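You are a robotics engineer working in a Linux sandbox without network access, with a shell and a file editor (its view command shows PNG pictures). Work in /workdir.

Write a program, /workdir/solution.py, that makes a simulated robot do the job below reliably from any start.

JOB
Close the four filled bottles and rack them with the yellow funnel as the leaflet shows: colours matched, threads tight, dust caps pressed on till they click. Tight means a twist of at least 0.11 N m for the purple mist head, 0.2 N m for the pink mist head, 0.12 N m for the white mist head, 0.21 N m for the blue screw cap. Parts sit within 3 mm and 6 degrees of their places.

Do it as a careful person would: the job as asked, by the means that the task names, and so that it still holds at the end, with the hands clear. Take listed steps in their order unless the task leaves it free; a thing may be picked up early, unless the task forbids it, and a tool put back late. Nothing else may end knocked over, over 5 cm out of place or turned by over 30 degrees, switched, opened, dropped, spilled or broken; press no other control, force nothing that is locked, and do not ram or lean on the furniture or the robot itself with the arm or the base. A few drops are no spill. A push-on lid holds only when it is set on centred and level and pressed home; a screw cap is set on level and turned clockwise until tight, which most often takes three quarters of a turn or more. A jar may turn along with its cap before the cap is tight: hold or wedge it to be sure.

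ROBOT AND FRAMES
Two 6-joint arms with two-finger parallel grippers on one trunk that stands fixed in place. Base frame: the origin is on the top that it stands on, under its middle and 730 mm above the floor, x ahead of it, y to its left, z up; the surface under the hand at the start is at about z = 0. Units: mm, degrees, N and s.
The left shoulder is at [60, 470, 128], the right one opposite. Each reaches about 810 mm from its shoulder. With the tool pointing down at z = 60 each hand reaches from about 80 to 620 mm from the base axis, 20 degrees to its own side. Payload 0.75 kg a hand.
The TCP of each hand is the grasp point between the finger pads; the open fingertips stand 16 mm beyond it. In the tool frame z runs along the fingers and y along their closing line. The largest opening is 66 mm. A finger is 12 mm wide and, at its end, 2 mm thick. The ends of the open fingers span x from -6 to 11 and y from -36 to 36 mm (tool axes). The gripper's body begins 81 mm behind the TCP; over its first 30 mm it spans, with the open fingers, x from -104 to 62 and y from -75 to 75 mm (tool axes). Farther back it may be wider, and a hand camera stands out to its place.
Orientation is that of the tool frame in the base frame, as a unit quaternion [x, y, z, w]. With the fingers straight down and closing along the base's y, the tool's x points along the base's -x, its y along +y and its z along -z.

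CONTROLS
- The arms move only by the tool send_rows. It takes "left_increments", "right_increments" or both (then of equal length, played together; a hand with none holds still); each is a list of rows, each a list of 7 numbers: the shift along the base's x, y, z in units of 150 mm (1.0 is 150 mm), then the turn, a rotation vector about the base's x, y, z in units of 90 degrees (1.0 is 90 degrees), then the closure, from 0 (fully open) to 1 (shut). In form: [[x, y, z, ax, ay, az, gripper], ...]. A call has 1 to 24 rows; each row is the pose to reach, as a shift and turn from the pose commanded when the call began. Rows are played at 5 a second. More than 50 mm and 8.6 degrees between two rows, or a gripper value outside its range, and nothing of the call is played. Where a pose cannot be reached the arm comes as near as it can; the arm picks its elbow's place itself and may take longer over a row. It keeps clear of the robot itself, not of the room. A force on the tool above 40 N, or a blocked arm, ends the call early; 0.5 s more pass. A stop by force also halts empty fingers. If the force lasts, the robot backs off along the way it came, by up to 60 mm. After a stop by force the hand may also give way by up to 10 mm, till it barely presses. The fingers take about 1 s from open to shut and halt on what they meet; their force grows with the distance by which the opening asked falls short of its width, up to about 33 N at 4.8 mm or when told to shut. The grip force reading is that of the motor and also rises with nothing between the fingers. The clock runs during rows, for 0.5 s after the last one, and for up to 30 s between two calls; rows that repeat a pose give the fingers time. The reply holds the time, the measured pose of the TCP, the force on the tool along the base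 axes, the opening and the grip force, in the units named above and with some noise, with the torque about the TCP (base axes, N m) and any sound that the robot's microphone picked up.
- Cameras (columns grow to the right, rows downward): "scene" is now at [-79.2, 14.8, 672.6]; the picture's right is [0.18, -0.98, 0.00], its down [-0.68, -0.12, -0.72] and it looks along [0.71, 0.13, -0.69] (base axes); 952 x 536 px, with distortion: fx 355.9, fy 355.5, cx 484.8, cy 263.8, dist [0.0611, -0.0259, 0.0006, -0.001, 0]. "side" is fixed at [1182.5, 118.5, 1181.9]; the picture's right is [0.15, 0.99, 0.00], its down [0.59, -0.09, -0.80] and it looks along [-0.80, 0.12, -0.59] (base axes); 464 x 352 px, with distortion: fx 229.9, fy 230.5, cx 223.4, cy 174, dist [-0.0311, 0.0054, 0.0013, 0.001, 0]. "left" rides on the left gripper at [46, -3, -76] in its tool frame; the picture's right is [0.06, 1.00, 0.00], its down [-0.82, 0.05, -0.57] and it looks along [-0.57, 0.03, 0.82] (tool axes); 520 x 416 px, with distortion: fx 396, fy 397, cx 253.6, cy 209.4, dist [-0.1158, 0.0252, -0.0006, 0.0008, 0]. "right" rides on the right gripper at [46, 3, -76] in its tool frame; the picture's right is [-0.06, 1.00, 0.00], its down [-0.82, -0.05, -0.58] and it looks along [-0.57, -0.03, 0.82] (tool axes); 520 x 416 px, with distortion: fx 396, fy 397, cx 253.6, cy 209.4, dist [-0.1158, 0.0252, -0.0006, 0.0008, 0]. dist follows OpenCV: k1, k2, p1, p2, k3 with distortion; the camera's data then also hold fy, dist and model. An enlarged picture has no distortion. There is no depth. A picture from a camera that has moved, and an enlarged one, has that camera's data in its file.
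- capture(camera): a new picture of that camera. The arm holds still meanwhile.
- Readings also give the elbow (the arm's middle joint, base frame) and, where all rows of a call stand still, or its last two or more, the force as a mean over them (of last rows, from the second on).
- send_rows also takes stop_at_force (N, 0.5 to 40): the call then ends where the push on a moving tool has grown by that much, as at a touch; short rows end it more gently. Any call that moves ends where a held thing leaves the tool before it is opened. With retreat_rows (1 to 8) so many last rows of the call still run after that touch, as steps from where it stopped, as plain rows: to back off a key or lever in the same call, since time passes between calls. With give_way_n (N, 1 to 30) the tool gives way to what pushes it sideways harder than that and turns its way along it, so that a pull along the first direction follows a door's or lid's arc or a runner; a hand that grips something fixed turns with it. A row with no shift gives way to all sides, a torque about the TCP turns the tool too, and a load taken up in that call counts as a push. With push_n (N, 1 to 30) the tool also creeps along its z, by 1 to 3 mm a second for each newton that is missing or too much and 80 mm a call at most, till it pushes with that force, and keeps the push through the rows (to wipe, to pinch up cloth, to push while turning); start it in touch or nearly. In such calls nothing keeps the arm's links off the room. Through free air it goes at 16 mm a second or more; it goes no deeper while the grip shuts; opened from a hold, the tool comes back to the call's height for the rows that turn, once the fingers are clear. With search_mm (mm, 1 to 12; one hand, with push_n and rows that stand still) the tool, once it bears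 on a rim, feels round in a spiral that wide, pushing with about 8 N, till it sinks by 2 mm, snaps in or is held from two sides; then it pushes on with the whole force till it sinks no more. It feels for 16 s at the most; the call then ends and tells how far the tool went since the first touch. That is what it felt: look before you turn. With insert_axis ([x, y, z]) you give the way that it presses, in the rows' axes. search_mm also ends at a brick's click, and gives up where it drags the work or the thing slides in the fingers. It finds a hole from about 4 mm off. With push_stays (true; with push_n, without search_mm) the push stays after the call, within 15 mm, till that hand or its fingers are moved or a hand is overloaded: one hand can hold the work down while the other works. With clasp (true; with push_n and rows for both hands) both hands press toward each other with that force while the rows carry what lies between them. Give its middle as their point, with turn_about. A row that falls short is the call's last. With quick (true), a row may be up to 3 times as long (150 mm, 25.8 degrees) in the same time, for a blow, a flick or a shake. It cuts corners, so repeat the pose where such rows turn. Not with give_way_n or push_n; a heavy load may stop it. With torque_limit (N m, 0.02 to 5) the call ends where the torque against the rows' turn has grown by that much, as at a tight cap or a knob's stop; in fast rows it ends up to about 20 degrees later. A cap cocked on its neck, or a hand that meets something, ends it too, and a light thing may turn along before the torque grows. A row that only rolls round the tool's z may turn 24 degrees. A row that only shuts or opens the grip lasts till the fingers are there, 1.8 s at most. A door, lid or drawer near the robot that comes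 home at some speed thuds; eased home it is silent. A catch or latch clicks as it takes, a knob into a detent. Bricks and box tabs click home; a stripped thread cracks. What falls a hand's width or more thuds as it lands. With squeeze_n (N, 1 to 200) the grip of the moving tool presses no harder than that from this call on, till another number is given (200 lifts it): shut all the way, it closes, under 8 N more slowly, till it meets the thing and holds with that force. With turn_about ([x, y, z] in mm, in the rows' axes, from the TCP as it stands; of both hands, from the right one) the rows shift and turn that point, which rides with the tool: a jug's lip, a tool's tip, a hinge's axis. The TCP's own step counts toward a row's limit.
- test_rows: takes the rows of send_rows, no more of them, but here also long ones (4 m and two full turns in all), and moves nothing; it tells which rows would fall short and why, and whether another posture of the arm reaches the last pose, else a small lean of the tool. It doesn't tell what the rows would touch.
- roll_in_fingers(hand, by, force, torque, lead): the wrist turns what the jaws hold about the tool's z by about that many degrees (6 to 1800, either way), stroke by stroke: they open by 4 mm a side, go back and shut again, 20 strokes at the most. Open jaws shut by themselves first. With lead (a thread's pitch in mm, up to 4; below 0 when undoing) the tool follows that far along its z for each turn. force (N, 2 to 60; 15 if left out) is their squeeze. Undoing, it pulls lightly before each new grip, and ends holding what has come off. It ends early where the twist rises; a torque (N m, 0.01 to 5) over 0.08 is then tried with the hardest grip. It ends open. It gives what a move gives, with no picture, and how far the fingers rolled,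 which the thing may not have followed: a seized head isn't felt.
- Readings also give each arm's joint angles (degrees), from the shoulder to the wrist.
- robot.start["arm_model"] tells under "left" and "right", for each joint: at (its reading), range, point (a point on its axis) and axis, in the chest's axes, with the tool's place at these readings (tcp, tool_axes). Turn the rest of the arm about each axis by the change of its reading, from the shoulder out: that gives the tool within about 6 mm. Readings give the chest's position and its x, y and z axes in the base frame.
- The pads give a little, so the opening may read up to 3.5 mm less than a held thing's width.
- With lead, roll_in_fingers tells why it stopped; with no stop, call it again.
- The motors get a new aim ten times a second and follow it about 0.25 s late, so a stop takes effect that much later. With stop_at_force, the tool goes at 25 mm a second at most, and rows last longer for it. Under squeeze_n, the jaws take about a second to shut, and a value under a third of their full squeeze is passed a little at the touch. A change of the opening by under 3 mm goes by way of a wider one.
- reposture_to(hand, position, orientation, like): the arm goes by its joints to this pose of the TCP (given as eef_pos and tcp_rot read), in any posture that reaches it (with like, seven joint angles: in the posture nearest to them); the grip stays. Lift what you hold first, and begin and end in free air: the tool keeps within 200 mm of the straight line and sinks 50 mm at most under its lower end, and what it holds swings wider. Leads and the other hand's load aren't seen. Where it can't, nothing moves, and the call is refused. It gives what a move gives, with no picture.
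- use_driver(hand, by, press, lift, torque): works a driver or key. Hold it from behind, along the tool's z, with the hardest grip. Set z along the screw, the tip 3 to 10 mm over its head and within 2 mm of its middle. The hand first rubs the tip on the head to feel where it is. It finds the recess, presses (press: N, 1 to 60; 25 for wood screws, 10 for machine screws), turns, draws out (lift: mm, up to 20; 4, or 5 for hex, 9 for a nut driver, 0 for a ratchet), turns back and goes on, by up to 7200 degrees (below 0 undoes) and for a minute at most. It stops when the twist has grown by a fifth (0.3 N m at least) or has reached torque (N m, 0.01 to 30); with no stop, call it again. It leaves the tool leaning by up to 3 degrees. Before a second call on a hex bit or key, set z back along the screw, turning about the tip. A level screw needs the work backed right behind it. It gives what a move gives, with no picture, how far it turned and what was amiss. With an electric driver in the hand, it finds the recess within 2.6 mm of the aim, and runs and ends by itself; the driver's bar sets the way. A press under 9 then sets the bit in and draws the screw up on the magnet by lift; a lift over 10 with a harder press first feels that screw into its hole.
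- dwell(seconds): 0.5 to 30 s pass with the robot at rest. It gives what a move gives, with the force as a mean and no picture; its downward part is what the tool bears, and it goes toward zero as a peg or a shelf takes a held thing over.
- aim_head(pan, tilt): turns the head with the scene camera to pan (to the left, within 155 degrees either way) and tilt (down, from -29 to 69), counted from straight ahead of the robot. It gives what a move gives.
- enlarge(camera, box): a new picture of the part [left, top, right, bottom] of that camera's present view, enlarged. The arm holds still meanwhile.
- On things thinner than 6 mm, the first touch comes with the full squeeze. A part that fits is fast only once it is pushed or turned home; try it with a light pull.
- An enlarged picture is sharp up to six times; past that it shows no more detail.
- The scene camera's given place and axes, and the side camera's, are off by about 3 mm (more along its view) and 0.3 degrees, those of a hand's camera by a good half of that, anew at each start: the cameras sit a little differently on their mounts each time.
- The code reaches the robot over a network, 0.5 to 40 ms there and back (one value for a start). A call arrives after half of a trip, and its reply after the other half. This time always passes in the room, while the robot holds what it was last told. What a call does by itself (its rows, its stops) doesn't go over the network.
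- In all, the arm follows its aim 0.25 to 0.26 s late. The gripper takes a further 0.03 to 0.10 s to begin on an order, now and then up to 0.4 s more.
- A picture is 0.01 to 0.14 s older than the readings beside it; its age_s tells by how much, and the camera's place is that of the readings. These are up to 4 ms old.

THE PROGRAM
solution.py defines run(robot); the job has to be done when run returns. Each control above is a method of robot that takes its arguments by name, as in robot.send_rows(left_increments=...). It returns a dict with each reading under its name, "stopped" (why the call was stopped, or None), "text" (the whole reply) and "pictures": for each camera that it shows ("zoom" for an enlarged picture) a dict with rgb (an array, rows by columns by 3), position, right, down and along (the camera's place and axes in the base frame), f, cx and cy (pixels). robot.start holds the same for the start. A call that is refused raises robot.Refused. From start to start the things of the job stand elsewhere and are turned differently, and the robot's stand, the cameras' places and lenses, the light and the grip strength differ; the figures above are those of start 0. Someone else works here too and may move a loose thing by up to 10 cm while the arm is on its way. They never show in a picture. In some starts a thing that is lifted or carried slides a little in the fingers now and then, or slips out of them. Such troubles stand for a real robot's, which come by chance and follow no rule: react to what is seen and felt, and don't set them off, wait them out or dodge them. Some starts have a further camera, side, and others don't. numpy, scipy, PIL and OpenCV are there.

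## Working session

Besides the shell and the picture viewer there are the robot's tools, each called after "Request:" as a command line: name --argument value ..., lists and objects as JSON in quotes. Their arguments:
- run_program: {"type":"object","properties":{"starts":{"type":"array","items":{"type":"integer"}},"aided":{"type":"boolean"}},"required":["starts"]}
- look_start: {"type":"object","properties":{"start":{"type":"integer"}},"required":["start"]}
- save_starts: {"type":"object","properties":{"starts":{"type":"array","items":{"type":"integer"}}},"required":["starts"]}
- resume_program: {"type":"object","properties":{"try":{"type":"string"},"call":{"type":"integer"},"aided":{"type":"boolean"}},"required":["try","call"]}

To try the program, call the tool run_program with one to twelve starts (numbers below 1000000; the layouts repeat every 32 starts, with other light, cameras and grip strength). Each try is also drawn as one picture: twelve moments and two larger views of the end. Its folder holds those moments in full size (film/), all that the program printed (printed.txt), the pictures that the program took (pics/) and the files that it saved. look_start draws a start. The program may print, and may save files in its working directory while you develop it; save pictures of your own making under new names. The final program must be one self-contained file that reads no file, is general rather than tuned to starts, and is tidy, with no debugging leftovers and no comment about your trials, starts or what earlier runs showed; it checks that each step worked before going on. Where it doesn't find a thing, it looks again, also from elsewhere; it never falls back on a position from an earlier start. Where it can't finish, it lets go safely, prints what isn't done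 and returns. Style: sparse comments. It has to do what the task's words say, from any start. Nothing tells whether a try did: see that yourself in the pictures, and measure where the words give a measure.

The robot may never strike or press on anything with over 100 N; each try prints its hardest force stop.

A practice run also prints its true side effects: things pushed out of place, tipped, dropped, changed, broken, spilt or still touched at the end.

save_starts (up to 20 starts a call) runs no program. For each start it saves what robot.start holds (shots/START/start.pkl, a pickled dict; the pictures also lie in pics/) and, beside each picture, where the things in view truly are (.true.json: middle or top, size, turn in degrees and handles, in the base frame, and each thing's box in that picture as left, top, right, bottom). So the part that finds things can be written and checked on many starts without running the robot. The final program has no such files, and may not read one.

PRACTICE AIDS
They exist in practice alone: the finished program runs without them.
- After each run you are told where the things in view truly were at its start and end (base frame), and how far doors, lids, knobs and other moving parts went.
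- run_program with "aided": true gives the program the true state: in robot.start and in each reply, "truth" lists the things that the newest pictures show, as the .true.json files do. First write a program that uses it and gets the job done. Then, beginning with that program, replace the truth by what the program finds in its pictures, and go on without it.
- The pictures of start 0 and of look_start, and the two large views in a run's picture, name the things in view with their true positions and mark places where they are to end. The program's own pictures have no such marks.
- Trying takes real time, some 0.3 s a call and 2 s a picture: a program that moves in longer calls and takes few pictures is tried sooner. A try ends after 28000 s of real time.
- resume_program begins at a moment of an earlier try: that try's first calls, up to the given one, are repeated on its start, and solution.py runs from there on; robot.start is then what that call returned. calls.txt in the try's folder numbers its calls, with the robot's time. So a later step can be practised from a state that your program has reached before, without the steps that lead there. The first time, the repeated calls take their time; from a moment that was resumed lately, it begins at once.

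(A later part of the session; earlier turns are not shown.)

```bash
cd /workdir; cat src/00_head.py src/10_arm.py src/20_view.py
```

```text
"""Racks and closes four bottles in the leaflet's order. Units: mm, radians, N."""
import collections
import itertools

import cv2
import numpy as np
from scipy.linalg import eigh
from scipy.sparse.csgraph import dijkstra
from scipy.spatial import cKDTree
from scipy.spatial.transform import Rotation

UP = np.array([0.0, 0.0, 1.0])
DOWN = np.diag([-1.0, 1.0, -1.0])
rad = np.radians


class Trouble(Exception):
    """A step did not work."""


class Lost(Trouble):
    """A part is not where it should be."""


class Misfit(Trouble):
    """A part does not go onto its seat."""


def norm(v):
    return np.linalg.norm(v, axis=-1)


def unit(v):
    v = np.asarray(v, float)
    return v / (norm(v)[..., None] + 1e-12)


def vec(*v):
    return np.array(v, float)


def flip(R):
    return np.swapaxes(R, -1, -2)


def apply(R, v):
    return (R @ np.asarray(v, float)[..., None])[..., 0]


def turn(w):
    w = np.array(w, float)
    return Rotation.from_rotvec(w.reshape(-1, 3)).as_matrix().reshape(w.shape + (3,))


def turn_of(R):
    return Rotation.from_matrix(R.reshape(-1, 3, 3)).as_rotvec().reshape(R.shape[:-1])


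def about(axis, angle):
    angle = np.asarray(angle, float)
    i, j = (axis + 1) % 3, (axis + 2) % 3
    R = np.zeros(angle.shape + (3, 3))
    R[..., axis, axis] = 1
    R[..., i, i] = R[..., j, j] = np.cos(angle)
    R[..., j, i] = np.sin(angle)
    R[..., i, j] = -R[..., j, i]
    return R


def swing(a, b):
    """The least rotation that takes direction a to direction b."""
    w = np.cross(a, b)
    return turn(unit(w) * np.arctan2(norm(w), np.sum(a * b, -1))[..., None])


def angle_between(a, b):
    return np.degrees(np.arccos(np.clip(np.sum(unit(a) * unit(b), -1), -1, 1)))


# ---------------------------------------------------------------- arms

JOINTS = [0, 1, 3, 4, 5, 6]
# Expected size of each error: joint zeros, sag, camera place and turn, shoulder place and tilt, links.
ERROR_SIZE = np.r_[rad([2, 2, 2, 4, 3, 4]), rad([0.15, 0.3, 1, 1]), [1.5] * 3, rad([0.2] * 3),
                   8, 8, 1, rad([0.2, 0.2]), 0.5, 0.5]
STIFFNESS = vec(4, 5.8, 4.2, 2.5, 3, 0.25) / rad(1)


class Arm:
    """Kinematics of one arm, with the errors of its readings learnt from its camera."""

    def __init__(self, name, start):
        self.name = name
        model = start["arm_model"][name]
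        point, axis = np.array(model["point"])[JOINTS], np.array(model["axis"])[JOINTS]
        at = rad(model["at"])[JOINTS]
        self.shoulder = point[1] + start["chest position"]
        self.upper = np.linalg.norm(point[2] - point[1])
        self.fore = np.linalg.norm(point[4] - point[2])
        self.hand = np.linalg.norm(model["tcp"] - point[4])
        self.crank = np.arccos((point[2] - point[1])[2] / self.upper)
        self.crank *= np.sign(np.cross(UP, point[2] - point[1]) @ axis[1])
        self.crank -= at[1]
        self.limits = rad(model["range"])[JOINTS]
        self.errors = np.zeros(len(ERROR_SIZE))
        self.doubt = np.diag(ERROR_SIZE ** 2)
        self.sightings = []
        self.mounts = []
        self.closure = 0.0
        self.stickiness, self.heading = np.ones(6), np.zeros(6)
        self.read(start)
        self.sense_command()
        self.held = self.hold = self.grip = self.origin = None
        self.note_mount(start["pictures"][name])

    def read(self, reply):
        self.read_p = np.array(reply[self.name + "_eef_pos"], float)
        self.read_R = Rotation.from_quat(reply[self.name + "_tcp_rot"]).as_matrix()
        self.q = self.solve(self.read_p, self.read_R)[0]
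        self.gap = reply[self.name + "_finger_gap"]
        self.force = vec(*reply[self.name + "_wrist_force"])
        self.torque = vec(*reply[self.name + "_torque"])

    def sense_command(self):
        """Reckons what the motors are aiming at from how hard they work."""
        self.command = self.q - self.give(self.q)[1] - self.strain(self.q, self.force, self.torque)

    def note_mount(self, picture):
        axes = np.array([picture["right"], picture["down"], picture["along"]]).T
        self.mounts.append((self.read_R.T @ (picture["position"] - self.read_p), self.read_R.T @ axes))
        self.mount_p = np.mean([m[0] for m in self.mounts], 0)
        self.mount_R = Rotation.from_matrix([m[1] for m in self.mounts]).mean().as_matrix()

    def chain(self, q, longer=np.zeros(2)):
        """Tool place and axes, elbow, wrist and the six joint axes for ideal joints."""
        R0 = about(2, q[..., 0])
        upper = apply(R0 @ about(1, q[..., 1] + self.crank), UP) * (self.upper + longer[..., :1])
        R2 = R0 @ about(1, q[..., 1] + q[..., 2])
        elbow = self.shoulder + upper
        wrist = elbow + R2[..., 2] * (self.fore + longer[..., 1:])
        R3 = R2 @ about(2, q[..., 3])
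        R = R3 @ about(1, q[..., 4]) @ about(2, q[..., 5])
        axes = np.stack([R0[..., 2], R0[..., 1], R0[..., 1], R2[..., 2], R3[..., 1], R[..., 2]], -2)
        return wrist + R[..., 2] * self.hand, R, elbow, wrist, axes

    def solve(self, p, R):
        """Ideal joints for a tool pose, and how far (radians) they stay inside their limits."""
        w = p - R[..., 2] * self.hand - self.shoulder
        reach = (np.sum(w * w, -1) - self.upper ** 2 - self.fore ** 2) / (2 * self.upper * self.fore)
        bend = np.arccos(np.clip(reach, -1, 1))
        q0 = np.arctan2(w[..., 1], w[..., 0])
        q1 = (np.arctan2(norm(w[..., :2]), w[..., 2]) - self.crank
              - np.arctan2(self.fore * np.sin(bend), self.upper + self.fore * np.cos(bend)))
        q2 = bend + self.crank
        M = flip(about(2, q0) @ about(1, q1 + q2)) @ R
        q = np.stack([q0, q1, q2, np.arctan2(M[..., 1, 2], M[..., 0, 2]),
                      np.arccos(np.clip(M[..., 2, 2], -1, 1)), np.arctan2(M[..., 2, 1], -M[..., 2, 0])], -1)
        room = np.minimum(q - self.limits[:, 0], self.limits[:, 1] - q).min(-1)
        return q, np.minimum(np.minimum(room, q[..., 4] - rad(15)), bend - rad(14))

    def moments(self, q):
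        """Rough gravity torques on shoulder, elbow, forearm roll and wrist."""
        p, R, elbow, wrist, axes = self.chain(q)
        weights = [(8, (self.shoulder + elbow) / 2), (8.5, (elbow + wrist) / 2), (8.5, p + apply(R, [0, 0, -100]))]
        out = []
        for j, pivot, first in (1, self.shoulder, 0), (2, elbow, 1), (3, wrist, 2), (4, wrist, 2):
            out.append(sum(w * np.sum(np.cross(UP, c - pivot) * axes[..., j, :], -1) for w, c in weights[first:]))
        return np.stack(out, -1) / 1000

    def give(self, q):
        """How far each joint sticks behind its command, and how far it droops."""
        load = np.insert(self.moments(q), [0, 4], 0, -1)
        stick = vec(0.18, 0.5, 0.42, 0.13, 0.21, 0.2) + vec(0, 0.09, 0, 0.1, 0, 0) * np.abs(load)
        return rad(stick * self.stickiness), rad(vec(0, 0.155, 0.08, 0.45, 0.1, 0) * load)

    def strain(self, q, force, torque=np.zeros(3)):
        """How far the commands must lie beyond the joints for the tool to push like this."""
        p, _, elbow, wrist, axes = self.chain(q)
        pivots = np.stack(np.broadcast_arrays(self.shoulder, self.shoulder, elbow, wrist, wrist, wrist), -2)
        return np.sum(axes * (np.cross(p[..., None, :] - pivots, force) / 1000 + torque), -1) / STIFFNESS

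    def true(self, q, errors=None):
        """Where the tool really is when the joints read q."""
        e = self.errors if errors is None else errors
        sag = np.insert(e[..., 6:10] * (self.moments(q) - [4.5, 3.5, 0, 0]), [0, 4], 0, -1)
        p, R = self.chain(q + e[..., :6] + sag, e[..., 21:23])[:2]
        lean = turn(np.insert(e[..., 19:21], 2, 0, -1))
        return self.shoulder + e[..., 16:19] + apply(lean, p - self.shoulder), lean @ R

    def camera(self, q, errors=None):
        e = self.errors if errors is None else errors
        p, R = self.true(q, e)
        return p + apply(R, self.mount_p + e[..., 10:13]), R @ turn(e[..., 13:16]) @ self.mount_R

    def pose(self):
        return self.true(self.q)

    def joints_for(self, p, R):
        """Readings at which the tool really is at this pose, and the room left to the limits."""
        aim_p, aim_R = p, R
        for _ in range(4):
            q, room = self.solve(aim_p, aim_R)
            got_p, got_R = self.true(q)
            aim_p, aim_R = self.chain(q)[:2]
            aim_p, aim_R = aim_p + p - got_p, R @ flip(got_R) @ aim_R
        q, room = self.solve(aim_p, aim_R)
        return q, np.where(norm(self.true(q)[0] - p) < 1, room, -1)

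    def camera_slopes(self, q):
        steps = np.diag(ERROR_SIZE * 1e-2)[:, None]
        p, R = self.camera(q)
        dp, dR = self.camera(q, self.errors + steps)
        slopes = np.concatenate([dp - p, turn_of(dR @ flip(R))], -1) / (ERROR_SIZE * 1e-2)[:, None, None]
        return p, R, slopes.transpose(1, 2, 0)

    def camera_doubt(self):
        J = self.camera_slopes(self.q[None])[2][0]
        return J @ self.doubt @ J.T

    def learn(self, p, R, information):
        """Refits the errors with one more measured camera pose."""
        slop = np.diag([0.3 ** 2] * 3 + [rad(0.06) ** 2] * 3)
        weight = np.linalg.solve(np.eye(6) + information @ slop, information)
        self.sightings.append((self.q, p, R, weight))
        q, seen_p, seen_R, weights = (np.array(v) for v in zip(*self.sightings))
        prior = np.diag(ERROR_SIZE ** -2.0)
        for step in range(5):
            p, R, J = self.camera_slopes(q)
            miss = np.concatenate([seen_p - p, turn_of(seen_R @ flip(R))], -1)
            misfit = np.einsum("ni,nij,nj->n", miss, weights, miss)
            if step < 2:
                misfit[-1] = 0
            JW = flip(J) @ (weights / (1 + misfit / 20)[:, None, None])
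            self.doubt = np.linalg.inv((JW @ J).sum(0) + prior)
            self.errors = self.errors + self.doubt @ (apply(JW, miss).sum(0) - prior @ self.errors)


# ---------------------------------------------------------------- pictures and landmarks

class View:
    """A picture with its camera's pose; R has the columns right, down and along."""

    def __init__(self, picture):
        self.rgb = np.asarray(picture["rgb"])
        self.p = np.array(picture["position"], float)
        self.R = Rotation.from_matrix(np.array([picture["right"], picture["down"], picture["along"]]).T).as_matrix()
        self.f = vec(picture["f"], picture.get("fy", picture["f"]))
        self.c = vec(picture["cx"], picture["cy"]) - 0.5
        self.dist = np.array(picture.get("dist", np.zeros(5)), float)
        self.size = vec(*self.rgb.shape[1::-1])
        self.soft = cv2.GaussianBlur(self.rgb.astype("f4"), (0, 0), 0.7)
        self.grey = self.soft.mean(2)
        self.blocked = np.zeros(self.rgb.shape[:2], "f4")
        self.tones = self.colour = self.paints = None

    def pixel(self, X, p=None, R=None):
        Y = (X - (self.p if p is None else p)) @ (self.R if R is None else R)
        x, y = np.moveaxis(np.clip(Y[..., :2] / np.maximum(Y[..., 2:], 1), -1.6, 1.6), -1, 0)
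        k1, k2, p1, p2 = self.dist[:4]
        r = x * x + y * y
        k = 1 + k1 * r + k2 * r * r
        return np.stack([x * k + 2 * p1 * x * y + p2 * (r + 2 * x * x),
                         y * k + p1 * (r + 2 * y * y) + 2 * p2 * x * y], -1) * self.f + self.c

    def sees(self, u):
        return sample(self.blocked, u, 1.0) < 0.01

    def scale(self, X):
        """Pixels to the millimetre at these points."""
        return self.f[0] / np.maximum((X - self.p) @ self.R[:, 2], 10)

    def paint(self, colour):
        """For each pixel and each paint of a part of this colour, how alike they look."""
        if colour != self.colour:
            own, liquid = likeness(self.tones, colour), likeness(self.tones, "liquid")
            self.colour, self.paints = colour, np.dstack([0 * own, own, liquid]).astype("f4")
        return self.paints

    def block(self, points):
        cv2.fillConvexPoly(self.blocked, cv2.convexHull(self.pixel(points).reshape(-1, 2).astype("i4")), 1.0)


def ramp(x, zero, one):
    return np.clip((x - zero) / (one - zero), 0, 1)


def likeness(tones, colour):
    light, red, blue = cv2.split(tones)
    if colour == "purple":
        return ramp(np.minimum(red, blue), 0.1, 0.3)
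    if colour == "pink":
        return ramp(red + 0.9 * blue, 0.11, 0.19) * ramp(blue, 0.2, 0.08) * ramp(light, -1.4, -1)
    if colour == "blue":
        return ramp(blue, 0.12, 0.35) * ramp(red, 0, -0.12)
    if colour == "yellow":
        return ramp(blue, -0.5, -1)
    if colour == "green":
        return ramp(red, -0.08, -0.25) * ramp(blue, 0.25, 0.1)
    if colour == "label":
        return np.maximum(likeness(tones, "green"), likeness(tones, "liquid"))
    if colour == "liquid":
        return (ramp(blue + 0.8 * red, -0.06, -0.14) * ramp(blue, -0.7, -0.5) * ramp(red, -0.12, -0.04)
                * ramp(light, -1.1, -0.8))
    warm = np.maximum(ramp(red - blue, 0.025, 0.06), ramp(light, 0.25, 0.4))
    return warm * ramp(np.abs(red), 0.115, 0.08) * ramp(np.abs(blue), 0.2, 0.15) * ramp(light, -0.9, -0.5)


def sample(image, u, outside=np.nan):
    flat = u.reshape(-1, 2).astype("f4")
    count = len(flat)
    flat = np.concatenate([flat, np.zeros((-count % 512 + 512, 2), "f4")]).reshape(-1, 512, 2)
    out = cv2.remap(image, flat, None, cv2.INTER_LINEAR, borderMode=cv2.BORDER_CONSTANT, borderValue=(outside,) * 4)
    return out.reshape((-1,) + image.shape[2:])[:count].reshape(u.shape[:-1] + image.shape[2:])


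def outline(x0, x1, y0, y1, z, step=5, bright=1):
    """Edge samples of a level rectangle: point, direction to the bright side, direction along."""
    out = []
    for x in np.arange(x0 + step / 2, x1, step):
        out += [((x, y0, z), (0, bright, 0), (1, 0, 0)), ((x, y1, z), (0, -bright, 0), (1, 0, 0))]
    for y in np.arange(y0 + step / 2, y1, step):
        out += [((x0, y, z), (bright, 0, 0), (0, 1, 0)), ((x1, y, z), (-bright, 0, 0), (0, 1, 0))]
    return np.array(out, float)


def hole(x, y, z, radius):
    out = about(2, np.linspace(0, 2 * np.pi, int(radius) + 8, endpoint=False))
    return np.stack([out[:, :, 0] * radius + (x, y, z), out[:, :, 0], out[:, :, 1]], 1)


class Fixture:
    """A rigid landmark that stands on the table: its edges and boxes in its own frame."""

    def __init__(self, edges, boxes, lean=0.0):
        self.own_edges = np.concatenate(edges)
        self.lean = about(1, lean)
        self.boxes = [(vec(*b[::2]), vec(*b[1::2])) for b in boxes]
        self.place(np.zeros(3))

    def place(self, pose):
        self.pose = pose
        self.p, self.R = vec(pose[0], pose[1], 0), about(2, pose[2]) @ self.lean
        self.edges = self.own_edges @ self.R.T
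        self.edges[:, 0] += self.p

    def point(self, *own):
        return self.p + self.R @ vec(*own)

    def own(self, X):
        return (X - self.p) @ self.R

    def bounds(self):
        corners = vec(*[c for box in self.boxes for c in itertools.product(*zip(*box))]) @ self.R.T + self.p
        return corners.min(0), corners.max(0)

    def distance(self, X):
        X = self.own(X)
        gaps = [np.maximum(lo - X, X - hi) for lo, hi in self.boxes]
        return np.min([norm(np.maximum(g, 0)) + np.minimum(g.max(-1), 0) for g in gaps], 0)

    def hides(self, X, eye, margin=0.0):
        X = self.own(X)
        X, d = np.moveaxis(X, -1, 0).copy(), np.moveaxis(self.own(eye) - X + 1e-9, -1, 0).copy()
        hidden = np.zeros(X.shape[1:], bool)
        for lo, hi in self.boxes:
            enter, leave = 0, 1
            for k in range(3):
                a, b = (lo[k] - margin - X[k]) / d[k], (hi[k] + margin - X[k]) / d[k]
                enter, leave = np.maximum(enter, np.minimum(a, b)), np.minimum(leave, np.maximum(a, b))
            hidden |= enter < leave
        return hidden


RACK_HOLES = {"label": (125, 27.5), "purple": (50, 16.6), "pink": (-12, 16.6), "white": (-78, 19.7),
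              "yellow": (-140, 6.5)}
STAND_HOLES = 0, -55, -110, -175


def make_rack():
    labels = [outline(-36, -24, y - 15, y + 15, 32, 4, -1) for y in (50, -12, -78)]
    holes = [hole(4, y, 31.3, radius + 0.6) for y, radius in RACK_HOLES.values()]
    return Fixture([outline(-40, 40, -165, 165, 32)] + labels + holes, [(-40, 40, -165, 165, 0, 32)])


def make_board():
    edges = [outline(-74.5, 74.5, -219.7, 219.7, 7.4, 6), outline(22, 58, -210, 30, 93.8)]
    return Fixture(edges, [(-75, 75, -220, 220, 0, 8), (22, 58, -210, 30, 82, 94),
                           (22, 58, 22, 30, 0, 82), (22, 58, -210, -202, 0, 82)])


def make_leaflet():
    return Fixture([outline(0, 300, -210, 210, 0, 12)], [(0, 300, -210, 210, -12, 0)], rad(-61))


def edge_normals(view, edges, p=None, R=None):
    X, bright, along = edges[:, 0], edges[:, 1], edges[:, 2]
    u = view.pixel(X, p, R)
    n = unit((view.pixel(X + along, p, R) - u)[:, ::-1] * (1, -1))
    return u, n * np.sign(np.sum((view.pixel(X + bright, p, R) - u) * n, 1))[:, None]


def peak(slope, steps, reach, cap, favour=1.0):
    """Offset and height of the best peak in each row of slope."""
    slope = np.nan_to_num(slope, nan=1e6)
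    is_peak = (slope[:, 1:-1] >= slope[:, 2:]) & (slope[:, 1:-1] > slope[:, :-2]) & (slope[:, 1:-1] < 1e5)
    worth = (np.minimum(slope, cap) * favour)[:, 1:-1] * np.exp(-0.5 * (steps[1:-1] / reach) ** 2)
    i = np.argmax(np.where(is_peak, worth, -1), 1) + 1
    rows = np.arange(len(slope))
    a, b, c = slope[rows, i - 1], slope[rows, i], slope[rows, i + 1]
    shift = np.clip(0.5 * (a - c) / np.minimum(a - 2 * b + c, -1e-6), -1, 1)
    return steps[i] + shift * (steps[1] - steps[0]), np.where(is_peak[rows, i - 1], b, 0)


def edge_offsets(view, u, n, reach):
    steps = np.arange(-reach - 1, reach + 1.01, 0.5)
    profile = sample(view.grey, u[:, None] + n[:, None] * steps[:, None])
    level = np.nan_to_num(profile, nan=255).mean(1, keepdims=True) + 20
    offset, height = peak((profile[:, 2:] - profile[:, :-2]) / level, steps[1:-1], reach, 0.2)
    return offset, (height > 0.025) & view.sees(u + n * offset[:, None])


def robust_step(J, offset, scale, prior, pull, noise):
    step = np.zeros(J.shape[1])
    for _ in range(6):
        miss = offset - J @ step
        JW = J.T / (1 + (miss / scale) ** 2) ** 2 / noise ** 2
        step = np.linalg.solve(JW @ J + prior, JW @ offset + prior @ pull)
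    return step, JW @ J, miss


def gradients(grey, blur):
    soft = cv2.GaussianBlur(np.log(grey + 25), (0, 0), blur)
    return np.dstack([cv2.Sobel(soft, cv2.CV_32F, 1, 0), cv2.Sobel(soft, cv2.CV_32F, 0, 1)]) / 8


def edge_support(slope, u, n):
    return np.clip(np.sum(sample(slope, u, 0) * n, -1), -0.02, 0.04)


def best_apart(scores, places, apart, count):
    """Indices of the best scores whose places lie some way from each other."""
    scores, chosen = np.array(scores, float), []
    while len(chosen) < count and np.isfinite(scores.max()):
        chosen.append(scores.argmax())
        scores[norm(places - places[chosen[-1]]) < apart] = -np.inf
    return chosen


def likely_turns(view, edges):
    """Turns of the camera, up to some degrees, that lay the edges well on the picture."""
    slope = gradients(view.grey, 2.5) * (1 - view.blocked[..., None])
    u, n = edge_normals(view, edges)
    near = np.flatnonzero((u > -80).all(1) & (u < view.size + 80).all(1))[::3]
    pan = np.arange(-12, 12.1, 0.75)
    turns = rad(list(itertools.product(pan, pan, np.arange(-10, 10.1, 2))))
    R = view.R @ turn(turns)
    support = edge_support(slope, view.pixel(edges[near, 0], None, R), n[near]) @ (edges[near, 2, :2] ** 2)
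    return R[best_apart(np.sqrt(support.clip(0)).sum(1), turns * (1, 1, 0.4), rad(2), 8)]


def locate_camera(view, edges, expected, doubt, reaches):
    """Moves the view's camera till the edges fit. Gives the information gained, how many edges fit,
    how many should, and the share of the expected information that they give in the worst direction."""
    prior, (start_p, start_R) = np.linalg.inv(doubt), expected
    for reach in reaches:
        u, n = edge_normals(view, edges)
        offset, good = edge_offsets(view, u, n, reach)
        steps = np.diag([0.1] * 3 + [1e-3] * 3)
        shifted = view.pixel(edges[:, 0], view.p + steps[:, None, :3], turn(steps[:, 3:]) @ view.R)
        J = np.sum((shifted - u) * n, 2).T / np.diag(steps)
        pull = np.r_[start_p - view.p, turn_of(start_R @ view.R.T)]
        step, information, miss = robust_step(J[good], offset[good], reach / 4, prior, pull, 1.0)
        view.p, view.R = view.p + step[:3], turn(step[3:]) @ view.R
    fitting, seen = J[good][np.abs(miss) < 0.7], J[view.sees(u)]
    share = eigh(fitting.T @ fitting + prior, seen.T @ seen + prior, eigvals_only=True)[0]
    return information, len(fitting), len(seen), share


def search_fixture(view, fixture, xs, ys):
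    """Likely poses of a fixture from its edges, anywhere on a grid of places."""
    slope = gradients(view.grey, 2)
    places = vec(*itertools.product(xs, ys, [0]))
    poses, scores = [], []
    for yaw in rad(np.arange(-21, 21.1, 3)):
        fixture.place(vec(0, 0, yaw))
        edges = fixture.edges[::max(1, len(fixture.edges) // 50) | 1]
        X = places[:, None] + edges[:, 0]
        u = view.pixel(X)
        n = unit(view.pixel(X + edges[:, 1]) - u)
        scores.append(np.sqrt((edge_support(slope, u, n) @ edges[:, 2, 1::-1] ** 2).clip(0)).sum(1))
        poses.append(places + UP * yaw)
    poses = np.concatenate(poses)
    return poses[best_apart(np.concatenate(scores), poses[:, :2], 20, 4)]


def fit_fixtures(view, fixtures, reaches, camera_doubt, hidden=lambda X: False):
    """Refines the fixtures' poses and the camera together; gives the share of each one's edges that fit."""
    sizes = np.r_[vec(3, 3, 3, *rad([0.3] * 3)) * camera_doubt, [20, 20, 0.2] * len(fixtures)]
    owner = np.concatenate([[k] * len(f.edges) for k, f in enumerate(fixtures)])
    shown = ~np.asarray(hidden(np.concatenate([f.edges[:, 0] for f in fixtures])))
    moved = np.zeros(len(sizes))
    for reach in reaches:
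        edges = np.concatenate([f.edges for f in fixtures])
        X = edges[:, 0]
        u, n = edge_normals(view, edges)
        offset, good = edge_offsets(view, u, n, reach)
        good &= shown
        columns = [view.pixel(X, view.p + e[:3], turn(e[3:]) @ view.R) for e in np.diag(sizes[:6] * 0.01)]
        for k, f in enumerate(fixtures):
            for shift in (0.2, 0, 0), (0, 0.2, 0), np.cross(UP, X - f.p) * 0.002:
                columns.append(view.pixel(X + (owner == k)[:, None] * shift))
        J = np.sum((np.array(columns) - u) * n, 2).T / (sizes * 0.01)
        step, _, miss = robust_step(J[good], offset[good], reach / 4, np.diag(sizes ** -2.0), -moved, 1.0)
        moved += step
        view.p, view.R = view.p + step[:3], turn(step[3:6]) @ view.R
        for k, f in enumerate(fixtures):
            f.place(f.pose + step[6 + 3 * k:9 + 3 * k])
    return [np.sum((np.abs(miss) < 0.8) & (owner[good] == k)) / len(f.edges) for k, f in enumerate(fixtures)]
```

```bash
cd /workdir; cat src/25_parts.py src/30_bot.py
```

```text
# ---------------------------------------------------------------- the parts and the room they take

def frame(axis):
    return swing(UP, axis + vec(1e-9, 0, 0))


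PLAIN, OWN, LIQUID = range(3)


class Shape:
    """A solid of revolution, described by cylinders that enclose it (radius, from, to), its walls
    (from, to, both radii, paint) and its rims (height, radius, rounding, which end, paint).
    A throat (height, radius) is an inner rim that shows through the open top."""

    def __init__(self, stack, walls=(), rims=(), opaque=False, tilts=(0,), middle=None, throat=None):
        self.stack, self.opaque, self.tilts = stack, opaque, tilts
        self.radius, _, self.height = np.max(stack, 0)
        self.middle = middle or self.height / 2
        around = about(2, np.arange(12) * np.pi / 6)[:, :, 0]
        self.skin = np.concatenate([around * r + UP * z for r, z0, z1 in stack
                                    for z in np.linspace(z0, z1, int((z1 - z0) / 18) + 2)])
        step = 1.5 + self.radius / 10
        marks, slopes, discs = [], [], []
        for z0, z1, r0, r1, paint in walls:
            count = int(np.hypot(z1 - z0, r1 - r0) / step) + 1
            slopes.append(unit(vec(z1 - z0, r0 - r1)))
            discs += list(np.linspace((r0, z0), (r1, z1), 3))
            marks += [(r0 + (r1 - r0) * k, z0 + (z1 - z0) * k, 0, side, *slopes[-1], 0, paint)
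                      for side in (-1, 1) for k in (np.arange(count) + 0.5) / count]
        for z, r, rounding, end, paint in rims:
            slope = slopes[np.argmin([abs(wall[int(end > 0)] - z) for wall in walls])]
            marks += [(r - rounding, z - end * rounding, rounding, a, *slope, end, paint)
                      for a in np.linspace(0, 2 * np.pi, int(6.3 * r / step), False)]
        outer = len(marks)
        if throat:
            marks += [(*throat[::-1], 0, a, 1, 0, 1, PLAIN) for a in np.linspace(0, 2 * np.pi, 24, False)]
        self.marks, self.discs, self.inner = vec(*marks), vec(*discs).T, np.arange(len(marks)) >= outer

    def contour(self, p, axis, eye, which=slice(None)):
        """Points of the edges seen from the eye, their outward directions, their weights and their paints."""
        r, z, rounding, angle, out, up, end, paint = self.marks[which].T
        height = np.sum((eye - p) * axis, -1)[..., None]
        toward = eye - p - axis * height + 1e-6
        far, rim = norm(toward)[..., None], end != 0
        grazing = (r - up * (height - z) / out) / far
        angle = np.where(rim, angle, angle * np.arccos(grazing.clip(-1, 1)))
        cos, sin = np.cos(angle), np.sin(angle)
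        radial = np.stack([cos, sin, 0 * cos], -1)
        X = radial * r[:, None] + UP * z[:, None]
        sight = np.stack([far, 0 * far, height], -1) - X
        normal = radial * out[:, None] + UP * up[:, None]
        along = np.where(rim[:, None], radial[..., [1, 0, 2]] * (-1, 1, 0), UP * out[:, None] - radial * up[:, None])
        across = np.cross(along, unit(sight))
        wall_seen, end_seen = np.sum(normal * sight, -1) > 0, end * sight[..., 2] > 0
        crease = rim & wall_seen & end_seen
        sharp = wall_seen | end_seen & (self.opaque | (z > self.height - 1))
        shown = np.where(rounding > 5, wall_seen != end_seen, sharp)
        weight = norm(across) * np.where(rim, shown, np.abs(grazing) < 1)
        outward = normal * ~(crease & (not self.opaque))[..., None] + UP * end[:, None]
        across = unit(across) * np.sign(np.sum(across * outward, -1))[..., None]
        X = X + np.where(crease[..., None], unit(outward), across) * rounding[:, None]
        paint = np.broadcast_to(paint, weight.shape)
        if self.opaque:
            t = (self.discs[1] - z[:, None]) / (sight[..., 2:] + 1e-9)
            x, y = ((X + across * 0.8)[..., k, None] + sight[..., k, None] * t for k in (0, 1))
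            covered = x * x + y * y < self.discs[0] ** 2
            behind = covered & (t > 0) & (np.abs(self.discs[1] - z[:, None]) > 2)
            weight = weight * np.where(self.inner[which], behind[..., -1], ~behind.any(-1))
            paint = paint * ~(crease | covered.any(-1))
        axes = np.stack([unit(toward), np.cross(axis, unit(toward)), axis + 0 * toward], -2)
        return p[..., None, :] + X @ axes, across @ axes, weight, paint.astype(int)


def bottle(radius, band, shoulder, rounding, collar, neck, height, hem=OWN):
    wide = radius + 0.2
    walls = [(2, band[0], radius, radius, LIQUID), (*band, wide, wide, OWN),
             (band[1], shoulder, radius, radius, PLAIN), (collar + 2, height, neck, neck, PLAIN)]
    rims = [(0, radius, radius / 7, -1, LIQUID), (band[0], wide, 0, -1, hem), (band[1], wide, 0, 1, hem),
            (shoulder + rounding, radius, rounding, 1, PLAIN), (height, neck, 0, 1, PLAIN)]
    return Shape([(radius, 0, collar - 3), (neck + 1, collar - 3, height)], walls, rims, False, (0, 35, 90), height / 3)


def cap(radius, foot, height, stack=(), tilts=(0, 25, 90)):
    return Shape([*stack, (radius, foot, height)], [(foot, height, radius, radius, OWN)],
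                 [(foot, radius, 0, -1, OWN), (height, radius, 0.7, 1, OWN)], True, tilts, (foot + height) / 2)


def mist_head(foot, stem, tilts):
    walls = [(foot + z0, foot + z1, r, r, OWN) for z0, z1, r in ((0, 13.9, 10.5), (14, 19.8, 8.4), (20, 32.7, 6))]
    rims = [(foot, 10.5, 0, -1, OWN)] + [(z, r, 0.8, 1, OWN) for _, z, r, _, _ in walls]
    stack = [(stem, 0, foot), (10.5, foot, foot + 14), (8.4, foot + 14, foot + 33)]
    return Shape(stack, walls, rims, True, tilts, foot + 14)


SLIM = bottle(16, (45.3, 62.7), 69, 8, 78.5, 8.8, 92)
STOUT = bottle(19.1, (45.8, 63.3), 70, 9, 80.5, 8.8, 94)
REFILL = bottle(26.8, (38, 84), 104, 21, 126, 10.8, 140, PLAIN)
FUNNEL = Shape([(5.9, 0, 26), (15, 26, 40), (26, 40, 60)],
               [(0, 24, 5.1, 5.9, OWN), (24, 55.3, 5.9, 25.6, OWN), (55.3, 60, 25.6, 25.6, OWN)],
               [(55.3, 25.6, 0, -1, OWN), (60, 25.6, 0, 1, OWN), (60, 24.6, 0, 1, PLAIN)],
               True, (0, 68, 180), 50, (24, 4.2))
HEAD = mist_head(72, 1.5, (85,))
DUST_CAP = cap(9.5, 0, 22)
SCREW_CAP = cap(12.8, 0, 15)
SPARE_SPRAYER = mist_head(81, 19, (0,))
SUPPLY_BOTTLE = cap(13, 143, 163, [(32, 0, 143)], (0,))
PLAIN_SHAPES = FUNNEL, HEAD, DUST_CAP, SCREW_CAP
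COLOURS = "purple", "pink", "white"
WANTED = [("refill bottle", REFILL), ("purple-banded bottle", SLIM), ("pink-banded bottle", SLIM),
          ("white-banded bottle", STOUT), ("yellow funnel", FUNNEL), ("blue screw cap", SCREW_CAP),
          *[(colour + " mist head", HEAD) for colour in COLOURS],
          *[(colour + " dust cap", DUST_CAP) for colour in COLOURS]]
TIGHT = {"purple mist head": 0.11, "pink mist head": 0.2, "white mist head": 0.12, "blue screw cap": 0.21}
BYSTANDERS = [("green-capped supply", SUPPLY_BOTTLE),
              *[(colour + " spare sprayer", SPARE_SPRAYER) for colour in COLOURS + ("green", "blue")]]


class Part:
    """A loose thing; p is the middle of its foot, and its axis points to its top."""

    def __init__(self, name, shape, p=None, axis=UP):
        self.name, self.shape, self.p, self.axis = name, shape, p, axis
        self.colour = name.split()[0].split("-")[0].replace("refill", "label")
        self.merit, self.ends_known = 0.0, False
        self.turned, self.fast, self.crossed = 0.0, False, False
        self.failed, self.margin = [], 1.0

    def moved(self, p, axis):
        return Part(self.name, self.shape, p, axis)

    def at(self, height):
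        return self.p + self.axis * height

    def middle(self):
        return self.at(self.shape.middle)

    def distance(self, X):
        X = X - self.p
        along = X @ self.axis
        out = np.sqrt(np.maximum(np.sum(X * X, -1) - along ** 2, 0))
        gaps = [(out - r, np.maximum(z0 - along, along - z1)) for r, z0, z1 in self.shape.stack]
        return np.min([np.hypot(np.maximum(a, 0), np.maximum(b, 0)) + np.minimum(np.maximum(a, b), 0)
                       for a, b in gaps], 0)

    def hides(self, X, eye, margin=0.0):
        R = frame(self.axis)
        x, y, z = np.moveaxis((X - self.p) @ R, -1, 0)
        dx, dy, dz = np.moveaxis((eye - X) @ R + 1e-9, -1, 0)
        nearest = -(x * dx + y * dy) / (dx * dx + dy * dy)
        hidden = np.zeros(x.shape, bool)
        for r, z0, z1 in self.shape.stack:
            a, b = ((z0 - margin - z) / dz).clip(0, 1), ((z1 + margin - z) / dz).clip(0, 1)
            t = np.clip(nearest, np.minimum(a, b), np.maximum(a, b))
            hidden |= (a != b) & (np.hypot(x + dx * t, y + dy * t) < r + margin)
        return hidden

    def bounds(self):
        ends = np.array([self.p, self.at(self.shape.height)])
        return ends.min(0) - self.shape.radius, ends.max(0) + self.shape.radius


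def post(x, y, radius, height):
    return Part("post", Shape([(radius, 0, height)]), vec(x, y, 0))


# Cross-sections of a finger along the tool's z: from x, to x, thickness.
FINGER = vec((16, -6, 6, 2.5), (0, -11, 10, 7), (-20, -18, 14, 14), (-45, -27, 20, 24), (-62, -27, 20, 27),
             (-80, -18, 18, 30))
# Balls that cover the gripper's body and cameras: x, y, z, radius.
PALM = vec(*[(x, y, -89, 13) for x in (-13, 10) for y in np.linspace(-63, 63, 9)], (-83, 0, -114, 30),
           (-48, 0, -125, 22), (48, 0, -82, 16), (0, 0, -125, 36), (0, 0, -160, 36), (0, 0, -200, 38))
TIP_POINTS = 36


def finger_points(gap):
    out = []
    for z in 16, 8, -1, -10, -20, -32, -45, -62, -78:
        x0, x1, thick = (np.interp(-z, -FINGER[:, 0], FINGER[:, k]) for k in (1, 2, 3))
        out += [(x, side * (gap / 2 + y), z) for x in (x0, (x0 + x1) / 2, x1) for y in (0, thick) for side in (-1, 1)]
    return vec(*out)


def arm_balls(arm, q, gap):
    """Centres and radii of balls that cover an arm, fingers first."""
    own = np.vstack([finger_points(gap), PALM[:, :3]])
    p, R = arm.true(q)
    wrist = p - R[..., 2] * arm.hand
    elbow = arm.chain(q + arm.errors[:6])[2]
    k = np.linspace(0.14, 1, 7)[:, None]
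    links = [wrist[..., None, :] + (elbow - wrist)[..., None, :] * k,
             elbow[..., None, :] + (arm.shoulder - elbow)[..., None, :] * k[:4]]
    radii = np.r_[np.zeros(len(own) - len(PALM)), PALM[:, 3], 34, 32, 32, 32, 36, 42, 46, [42] * 4]
    return np.concatenate([p[..., None, :] + own @ flip(R)] + links, -2), radii


def arm_room(X):
    """How clear the balls of an arm are of its own forearm and of the table's ends."""
    camera = (norm(X[..., -17, None, :] - X[..., -11:-7, :]).min(-1) - 52) * 3
    return np.minimum(camera, 640 - np.abs(X[..., 1]).max(-1))


class Balls:
    def __init__(self, centres, radii):
        self.centres, self.radii = centres, radii
        self.tree = cKDTree(centres)

    def bounds(self):
        return self.centres.min(0) - 45, self.centres.max(0) + 45

    def distance(self, X):
        gaps, nearest = self.tree.query(X, 6, distance_upper_bound=140)
        return (gaps - np.r_[self.radii, 0][nearest]).min(-1)


def clearance(X, radii, obstacles, most=30.0, table=True):
    """Least distance, up to 'most', from each set of balls to the obstacles and the table."""
    flat = X.reshape(-1, 3)
    radii = np.broadcast_to(radii, X.shape[:-1]).reshape(-1)
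    gap = np.minimum(flat[:, 2] - radii, most) if table else np.full(len(flat), most)
    x, y, z = np.ascontiguousarray(flat.T)
    reach = radii + most
    for obstacle in obstacles:
        lo, hi = obstacle.bounds()
        near = np.flatnonzero((z - reach < hi[2]) & (y - reach < hi[1]) & (y + reach > lo[1]))
        near = near[(x[near] - reach[near] < hi[0]) & (x[near] + reach[near] > lo[0])]
        if len(near):
            gap[near] = np.minimum(gap[near], obstacle.distance(flat[near]) - radii[near])
    return gap.reshape(X.shape[:-1]).min(-1)


# ---------------------------------------------------------------- moving

LEVERS = vec(450, 450, 330, 200, 200, 70)
LEANS = turn([unit(axis) * rad(by) for by in (2, 4, 7, 10, 14) for axis in itertools.product((0, -1, 1), repeat=3)])


def line(p0, R0, p1, R1, step=8.0):
    w = turn_of(R1 @ R0.T)
    k = np.linspace(0, 1, int(max(norm(p1 - p0) / step, norm(w) / rad(step / 3))) + 2)[1:, None]
    return p0 + (p1 - p0) * k, turn(w * k) @ R0


def joint_line(a, b, step=15.0):
    return a + (b - a) * np.linspace(0, 1, int(norm((b - a) * LEVERS) / step) + 2)[1:, None]


class Mover:
    """The robot's controls in terms of true poses, and paths that keep clear of what is known."""

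    def __init__(self, robot):
        self.robot = robot
        self.reply = robot.start
        self.left, self.right = self.arms = [Arm(name, robot.start) for name in ("left", "right")]
        self.rack, self.board, self.leaflet = make_rack(), make_board(), make_leaflet()
        self.fixtures = [self.rack, self.board]
        self.furniture = [post(0, 0, 55, 700)] + [post(*arm.shoulder[:2], r, h) for arm in self.arms
                                                  for r, h in ((110, 45), (62, 150))]
        self.wanted = [Part(name, shape) for name, shape in WANTED]
        self.parts = {part.name: part for part in self.wanted + [Part(name, shape) for name, shape in BYSTANDERS]}
        self.done = set()
        self.scene, self.casts = None, {}
        self.heard = ""
        self.random = np.random.default_rng(0)

    def call(self, control, **arguments):
        try:
            reply = getattr(self.robot, control)(**arguments)
        except self.robot.Refused as refusal:
            raise Trouble("%s was refused: %s" % (control, refusal))
        self.reply = {**self.reply, **reply}
        for arm in self.arms:
            arm.read(self.reply)
            if arm.held:
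                self.carry_along(arm)
        self.heard += reply["text"]
        return reply

    def carry_along(self, arm):
        p, R = arm.pose()
        arm.held.p, arm.held.axis = p + R @ arm.grip[0], R @ arm.grip[1]

    def other(self, arm):
        return self.left if arm is self.right else self.right

    def send(self, arm, commands, **options):
        """Plays joint commands as rows; gives the reason for a stop, if any."""
        for part in np.array_split(np.array(commands), -(-len(commands) // 24)):
            p0, R0 = arm.chain(arm.command)[:2]
            p, R = arm.chain(part)[:2]
            w = turn_of(R @ R0.T)
            for k in range(1, len(w)):
                other_way = w[k] - 2 * np.pi * unit(w[k])
                if norm(other_way - w[k - 1]) < norm(w[k] - w[k - 1]):
                    w[k] = other_way
            rows = np.c_[(p - p0) / 150, w / (np.pi / 2), np.full(len(p), arm.closure)]
            stopped = self.call("send_rows", **{arm.name + "_increments": rows.tolist()}, **options)["stopped"]
            arm.command = part[-1]
            if stopped:
                arm.sense_command()
            if arm.held and (arm.gap < 4 or "left the tool" in str(stopped)):
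                part, arm.held = arm.held, None
                raise Lost("the %s has slipped out of the fingers" % part.name)
            if stopped:
                return stopped
        return None

    def follow(self, arm, path, speed=200.0, rest=True, free=True, **options):
        """Moves along joint readings, leading each joint by its friction; at rest the lead is taken back."""
        path = np.vstack([arm.q, path])
        stick, droop = arm.give(path)
        lead, run = [np.clip((arm.command + droop[0] - arm.q) / stick[0], -0.99, 0.99)], np.zeros(6)
        for change in np.diff(path, axis=0):
            run = np.where(run * change < 0, change, run + change)
            lead.append(np.where(np.abs(run) * LEVERS > 0.3, np.sign(run), lead[-1]))
        commands = path + lead * stick - droop
        commands[0] = arm.command
        p, R = arm.chain(commands)[:2]
        cost = np.maximum(norm(np.diff(p, axis=0)) / min(speed / 5, 45),
                          norm(turn_of(R[1:] @ flip(R[:-1]))) / rad(min(2 + speed / 25, 8)))
        along = np.r_[0, np.cumsum(cost + 1e-6)]
        count = int(np.ceil(along[-1]))
        marks = np.linspace(0, 1, count + 1)[1:] if count < 3 else np.arange(0.5, count + 1).clip(0, count) / count
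        rows = list(np.array([np.interp(marks * along[-1], along, c) for c in commands.T]).T)
        if rest:
            rows += [rows[-1], rows[-1] - lead[-1] * stick[-1]]
        stopped = self.send(arm, rows, **options)
        if free and not stopped and (not rest or abs(arm.force[2]) < 5):
            moved = np.abs(lead[-1]) == 1
            short = (path[-1] - arm.q) * lead[-1]
            if rest and np.abs(path - path[0]).max() < rad(8):
                turned = moved & (lead[-1] * arm.heading < 0)
                arm.stickiness = np.clip(arm.stickiness + turned * (0.15 * short / stick[-1]).clip(-0.1, 0.1), 0.6, 1.6)
            arm.command = arm.command - moved * short * lead[-1]
            arm.heading = np.where(moved, lead[-1], arm.heading)
        return stopped

    def straight(self, arm, p, R, speed=120.0, **options):
        """Moves the tool along a line; where a joint would meet its limit, the tool leans as little as will do."""
        reached = arm.joints_for(np.tile(p, (len(LEANS), 1)), R @ LEANS)[1] > rad(0.1)
        path, room = arm.joints_for(*line(*arm.pose(), p, R @ LEANS[reached.argmax()]))
        if room[-1] < 0 or np.abs(np.diff(np.vstack([arm.q, path]), axis=0)).max() > rad(25):
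            raise Trouble("the %s hand cannot move straight there" % arm.name)
        return self.follow(arm, path, speed, **options)

    def glide(self, arm, p, R, speed=120.0, **options):
        """A straight move that should meet nothing."""
        stopped = self.straight(arm, p, R, speed, **options)
        if stopped:
            raise Trouble("the %s hand was stopped: %s" % (arm.name, stopped))

    def settle(self, arm, p, R, within=0.8, tries=4, beyond=np.zeros(3)):
        """Corrects the pose with the fewest joints, till the tool's point 'beyond' is within the tolerances."""
        weight = np.r_[np.min(within) / np.broadcast_to(within, 3), 50, 50, 50]
        for _ in range(tries):
            now_p, now_R = arm.pose()
            miss = np.r_[p - now_p + (R - now_R) @ beyond, turn_of(R @ now_R.T)] * weight
            if norm(miss[:3]) < np.min(within) and norm(miss[3:]) < 1:
                break
            near_p, near_R = arm.true(arm.q + np.diag(1 / LEVERS))
            J = (np.c_[near_p - now_p + (near_R - now_R) @ beyond, turn_of(near_R @ now_R.T)] * weight).T
            used = vec(*itertools.product((0, 1), repeat=6))[1:]
            steps = apply(np.linalg.pinv(J * used[:, None], 1e-3), miss)
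            cost = norm(steps @ J.T - miss) ** 2 + used @ vec(0.15, 0.3, 0.2, 0.1, 0.1, 0.02) + 0.01 * norm(steps) ** 2
            self.follow(arm, [arm.q + steps[cost.argmin()] / LEVERS])

    def bear(self, arm, push, q=None, rows=2):
        """Has the tool push with this force (none: relax) where it is, or at the readings q."""
        arm.sense_command()
        q = arm.q if q is None else q
        aim = q - arm.give(q)[1] + arm.strain(q, push)
        ramp = arm.command + (aim - arm.command) * np.linspace(0, 1, rows + 1)[1:, None]
        return self.send(arm, list(ramp) + [aim])

    def roll(self, arm, to, step=22.0, sink=0.0, **options):
        """Turns the last joint to an angle (degrees) while the tool sinks along its axis."""
        p, R = arm.chain(arm.q)[:2]
        change = arm.solve(p + R[:, 2] * sink, R)[0] - arm.q
        change[5] = rad(to) - arm.command[5]
        k = np.linspace(0, 1, int(abs(change[5]) / rad(step)) + 2)[1:, None]
        return self.send(arm, arm.command + change * k, **options)

    def fingers(self, arm, gap, **options):
        arm.closure = float(np.clip(1 - gap / 66, 0, 1))
        self.send(arm, [arm.command], **options)

    def placed(self):
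        return [part for part in self.parts.values() if part.p is not None]

    def obstacles(self, arm, skip=()):
        other = self.other(arm)
        known = self.fixtures + [self.leaflet] + self.furniture + self.placed()
        known.append(Balls(*arm_balls(other, other.q, other.gap)))
        return [thing for thing in known if thing not in skip and thing is not arm.held]

    def hand_room(self, arm, q, gap, obstacles):
        X, radii = arm_balls(arm, q, gap)
        return np.minimum(clearance(X, radii, obstacles), arm_room(X))

    def load_room(self, arm, q, obstacles):
        p, R = arm.true(q)
        skin = arm.held.shape.skin @ frame(arm.grip[1]).T + arm.grip[0]
        return clearance(p[..., None, :] + skin @ flip(R), 0, obstacles)

    def route(self, arm, goal):
        """A clear way through joint space, on which a held bottle stays upright."""
        obstacles = self.obstacles(arm)
        gap = max(arm.gap, 66 * (1 - arm.closure))
        ends = np.array([arm.q, goal])
        end_p, end_R = arm.true(ends)

        def room(q):
            free = self.hand_room(arm, q, gap, obstacles)
            if arm.held is None:
                return free
            tilt, allowed = (angle_between(apply(R, arm.grip[1]), UP) for R in (arm.true(q)[1], end_R))
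            spills = (not arm.held.shape.opaque) & (tilt > max(15, allowed.max() + 2))
            return np.where(spills, -9, np.minimum(free, self.load_room(arm, q, obstacles)))

        end_room = room(ends)
        for want, count in (20, 120), (12, 400), (6, 800):
            nodes = self.waypoints(arm, ends, count)
            nodes = np.vstack([ends, nodes[room(nodes) > want][:20 + count // 6]])
            spans = (nodes - nodes[:, None]) * LEVERS
            cost = norm(spans) + 80
            clear = np.eye(len(nodes), dtype=bool)
            for _ in range(count // 3):
                length, after = dijkstra(cost, indices=1, return_predecessors=True)
                if length[0] > 1e5:
                    break
                way = [0]
                while way[-1] != 1:
                    way.append(after[way[-1]])
                for a, b in zip(way, way[1:]):
                    if not clear[a, b]:
                        q = joint_line(nodes[a], nodes[b], want + 4)
                        needed = end_room - 1 + 0.12 * norm(arm.true(q)[0][:, None] - end_p)
                        spare = room(q) - np.minimum(needed.min(1), want)
                        clear[a, b] = spare.min() >= 0
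                        if not clear[a, b]:
                            to_bad = ((q[spare.argmin()] - nodes) * LEVERS)[:, None]
                            k = (np.sum(to_bad * spans, -1) / (norm(spans) ** 2 + 1e-9)).clip(0, 1)
                            cost[(norm(to_bad - spans * k[..., None]) < min(1 - 2 * spare.min(), 50)) & ~clear] = 1e6
                            break
                else:
                    return nodes[way]
        raise Trouble("no clear way for the %s hand" % arm.name)

    def waypoints(self, arm, ends, count):
        """Joints for poses above both ends, and for random ones between them."""
        k = np.r_[np.arange(24)[:, None] % 2, self.random.uniform(-0.2, 1.2, (count, 1)).clip(0, 1)]
        p, R = arm.true(ends[0] + (ends[1] - ends[0]) * k)
        spread = self.random.uniform(0.1, 1, k.shape) * (np.arange(len(k)) >= 24)[:, None]
        p = p + self.random.normal((0, 0, 90), (90, 90, 60), p.shape) * spread
        lifts = np.tile(np.repeat([35, 70, 105, 140, 190, 250], 2), 2)[:, None]
        p[:24] += lifts * (UP + unit((arm.shoulder - p[:24]) * (1, 1, 0)) * np.repeat([0, 0.4], 12)[:, None])
        if arm.held is not None and not arm.held.shape.opaque:
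            R[24:] = swing(apply(R[24:], arm.grip[1]), UP) @ R[24:]
        q, room = arm.joints_for(p, turn(self.random.normal(0, (0.15, 0.15, 0.5), p.shape) * spread) @ R)
        return q[room > 0]

    def travel(self, arm, goal, rest=True):
        way = self.route(arm, goal)
        for k in range(1, len(way)):
            stopped = self.follow(arm, joint_line(arm.q, way[k]), 220, rest and k == len(way) - 1)
            if stopped:
                raise Trouble("the %s hand was stopped on its way: %s" % (arm.name, stopped))

    def parking(self, arm):
        return arm.shoulder + vec(220, np.sign(arm.shoulder[1]) * 30, 200)

    def fold(self, arm):
        """Parks by the joints, which also works from a posture with the elbow stretched."""
        p = self.parking(arm)
        like = np.insert(np.degrees(arm.solve(p, DOWN)[0]), 2, 0)
        self.call("reposture_to", hand=arm.name, position=p.tolist(), orientation=[0, 1, 0, 0], like=like.tolist())
        arm.sense_command()

    def park(self, arm):
        p = self.parking(arm)
        if norm(arm.pose()[0] - p) > 40:
            self.travel(arm, arm.joints_for(p, DOWN)[0], rest=False)
```

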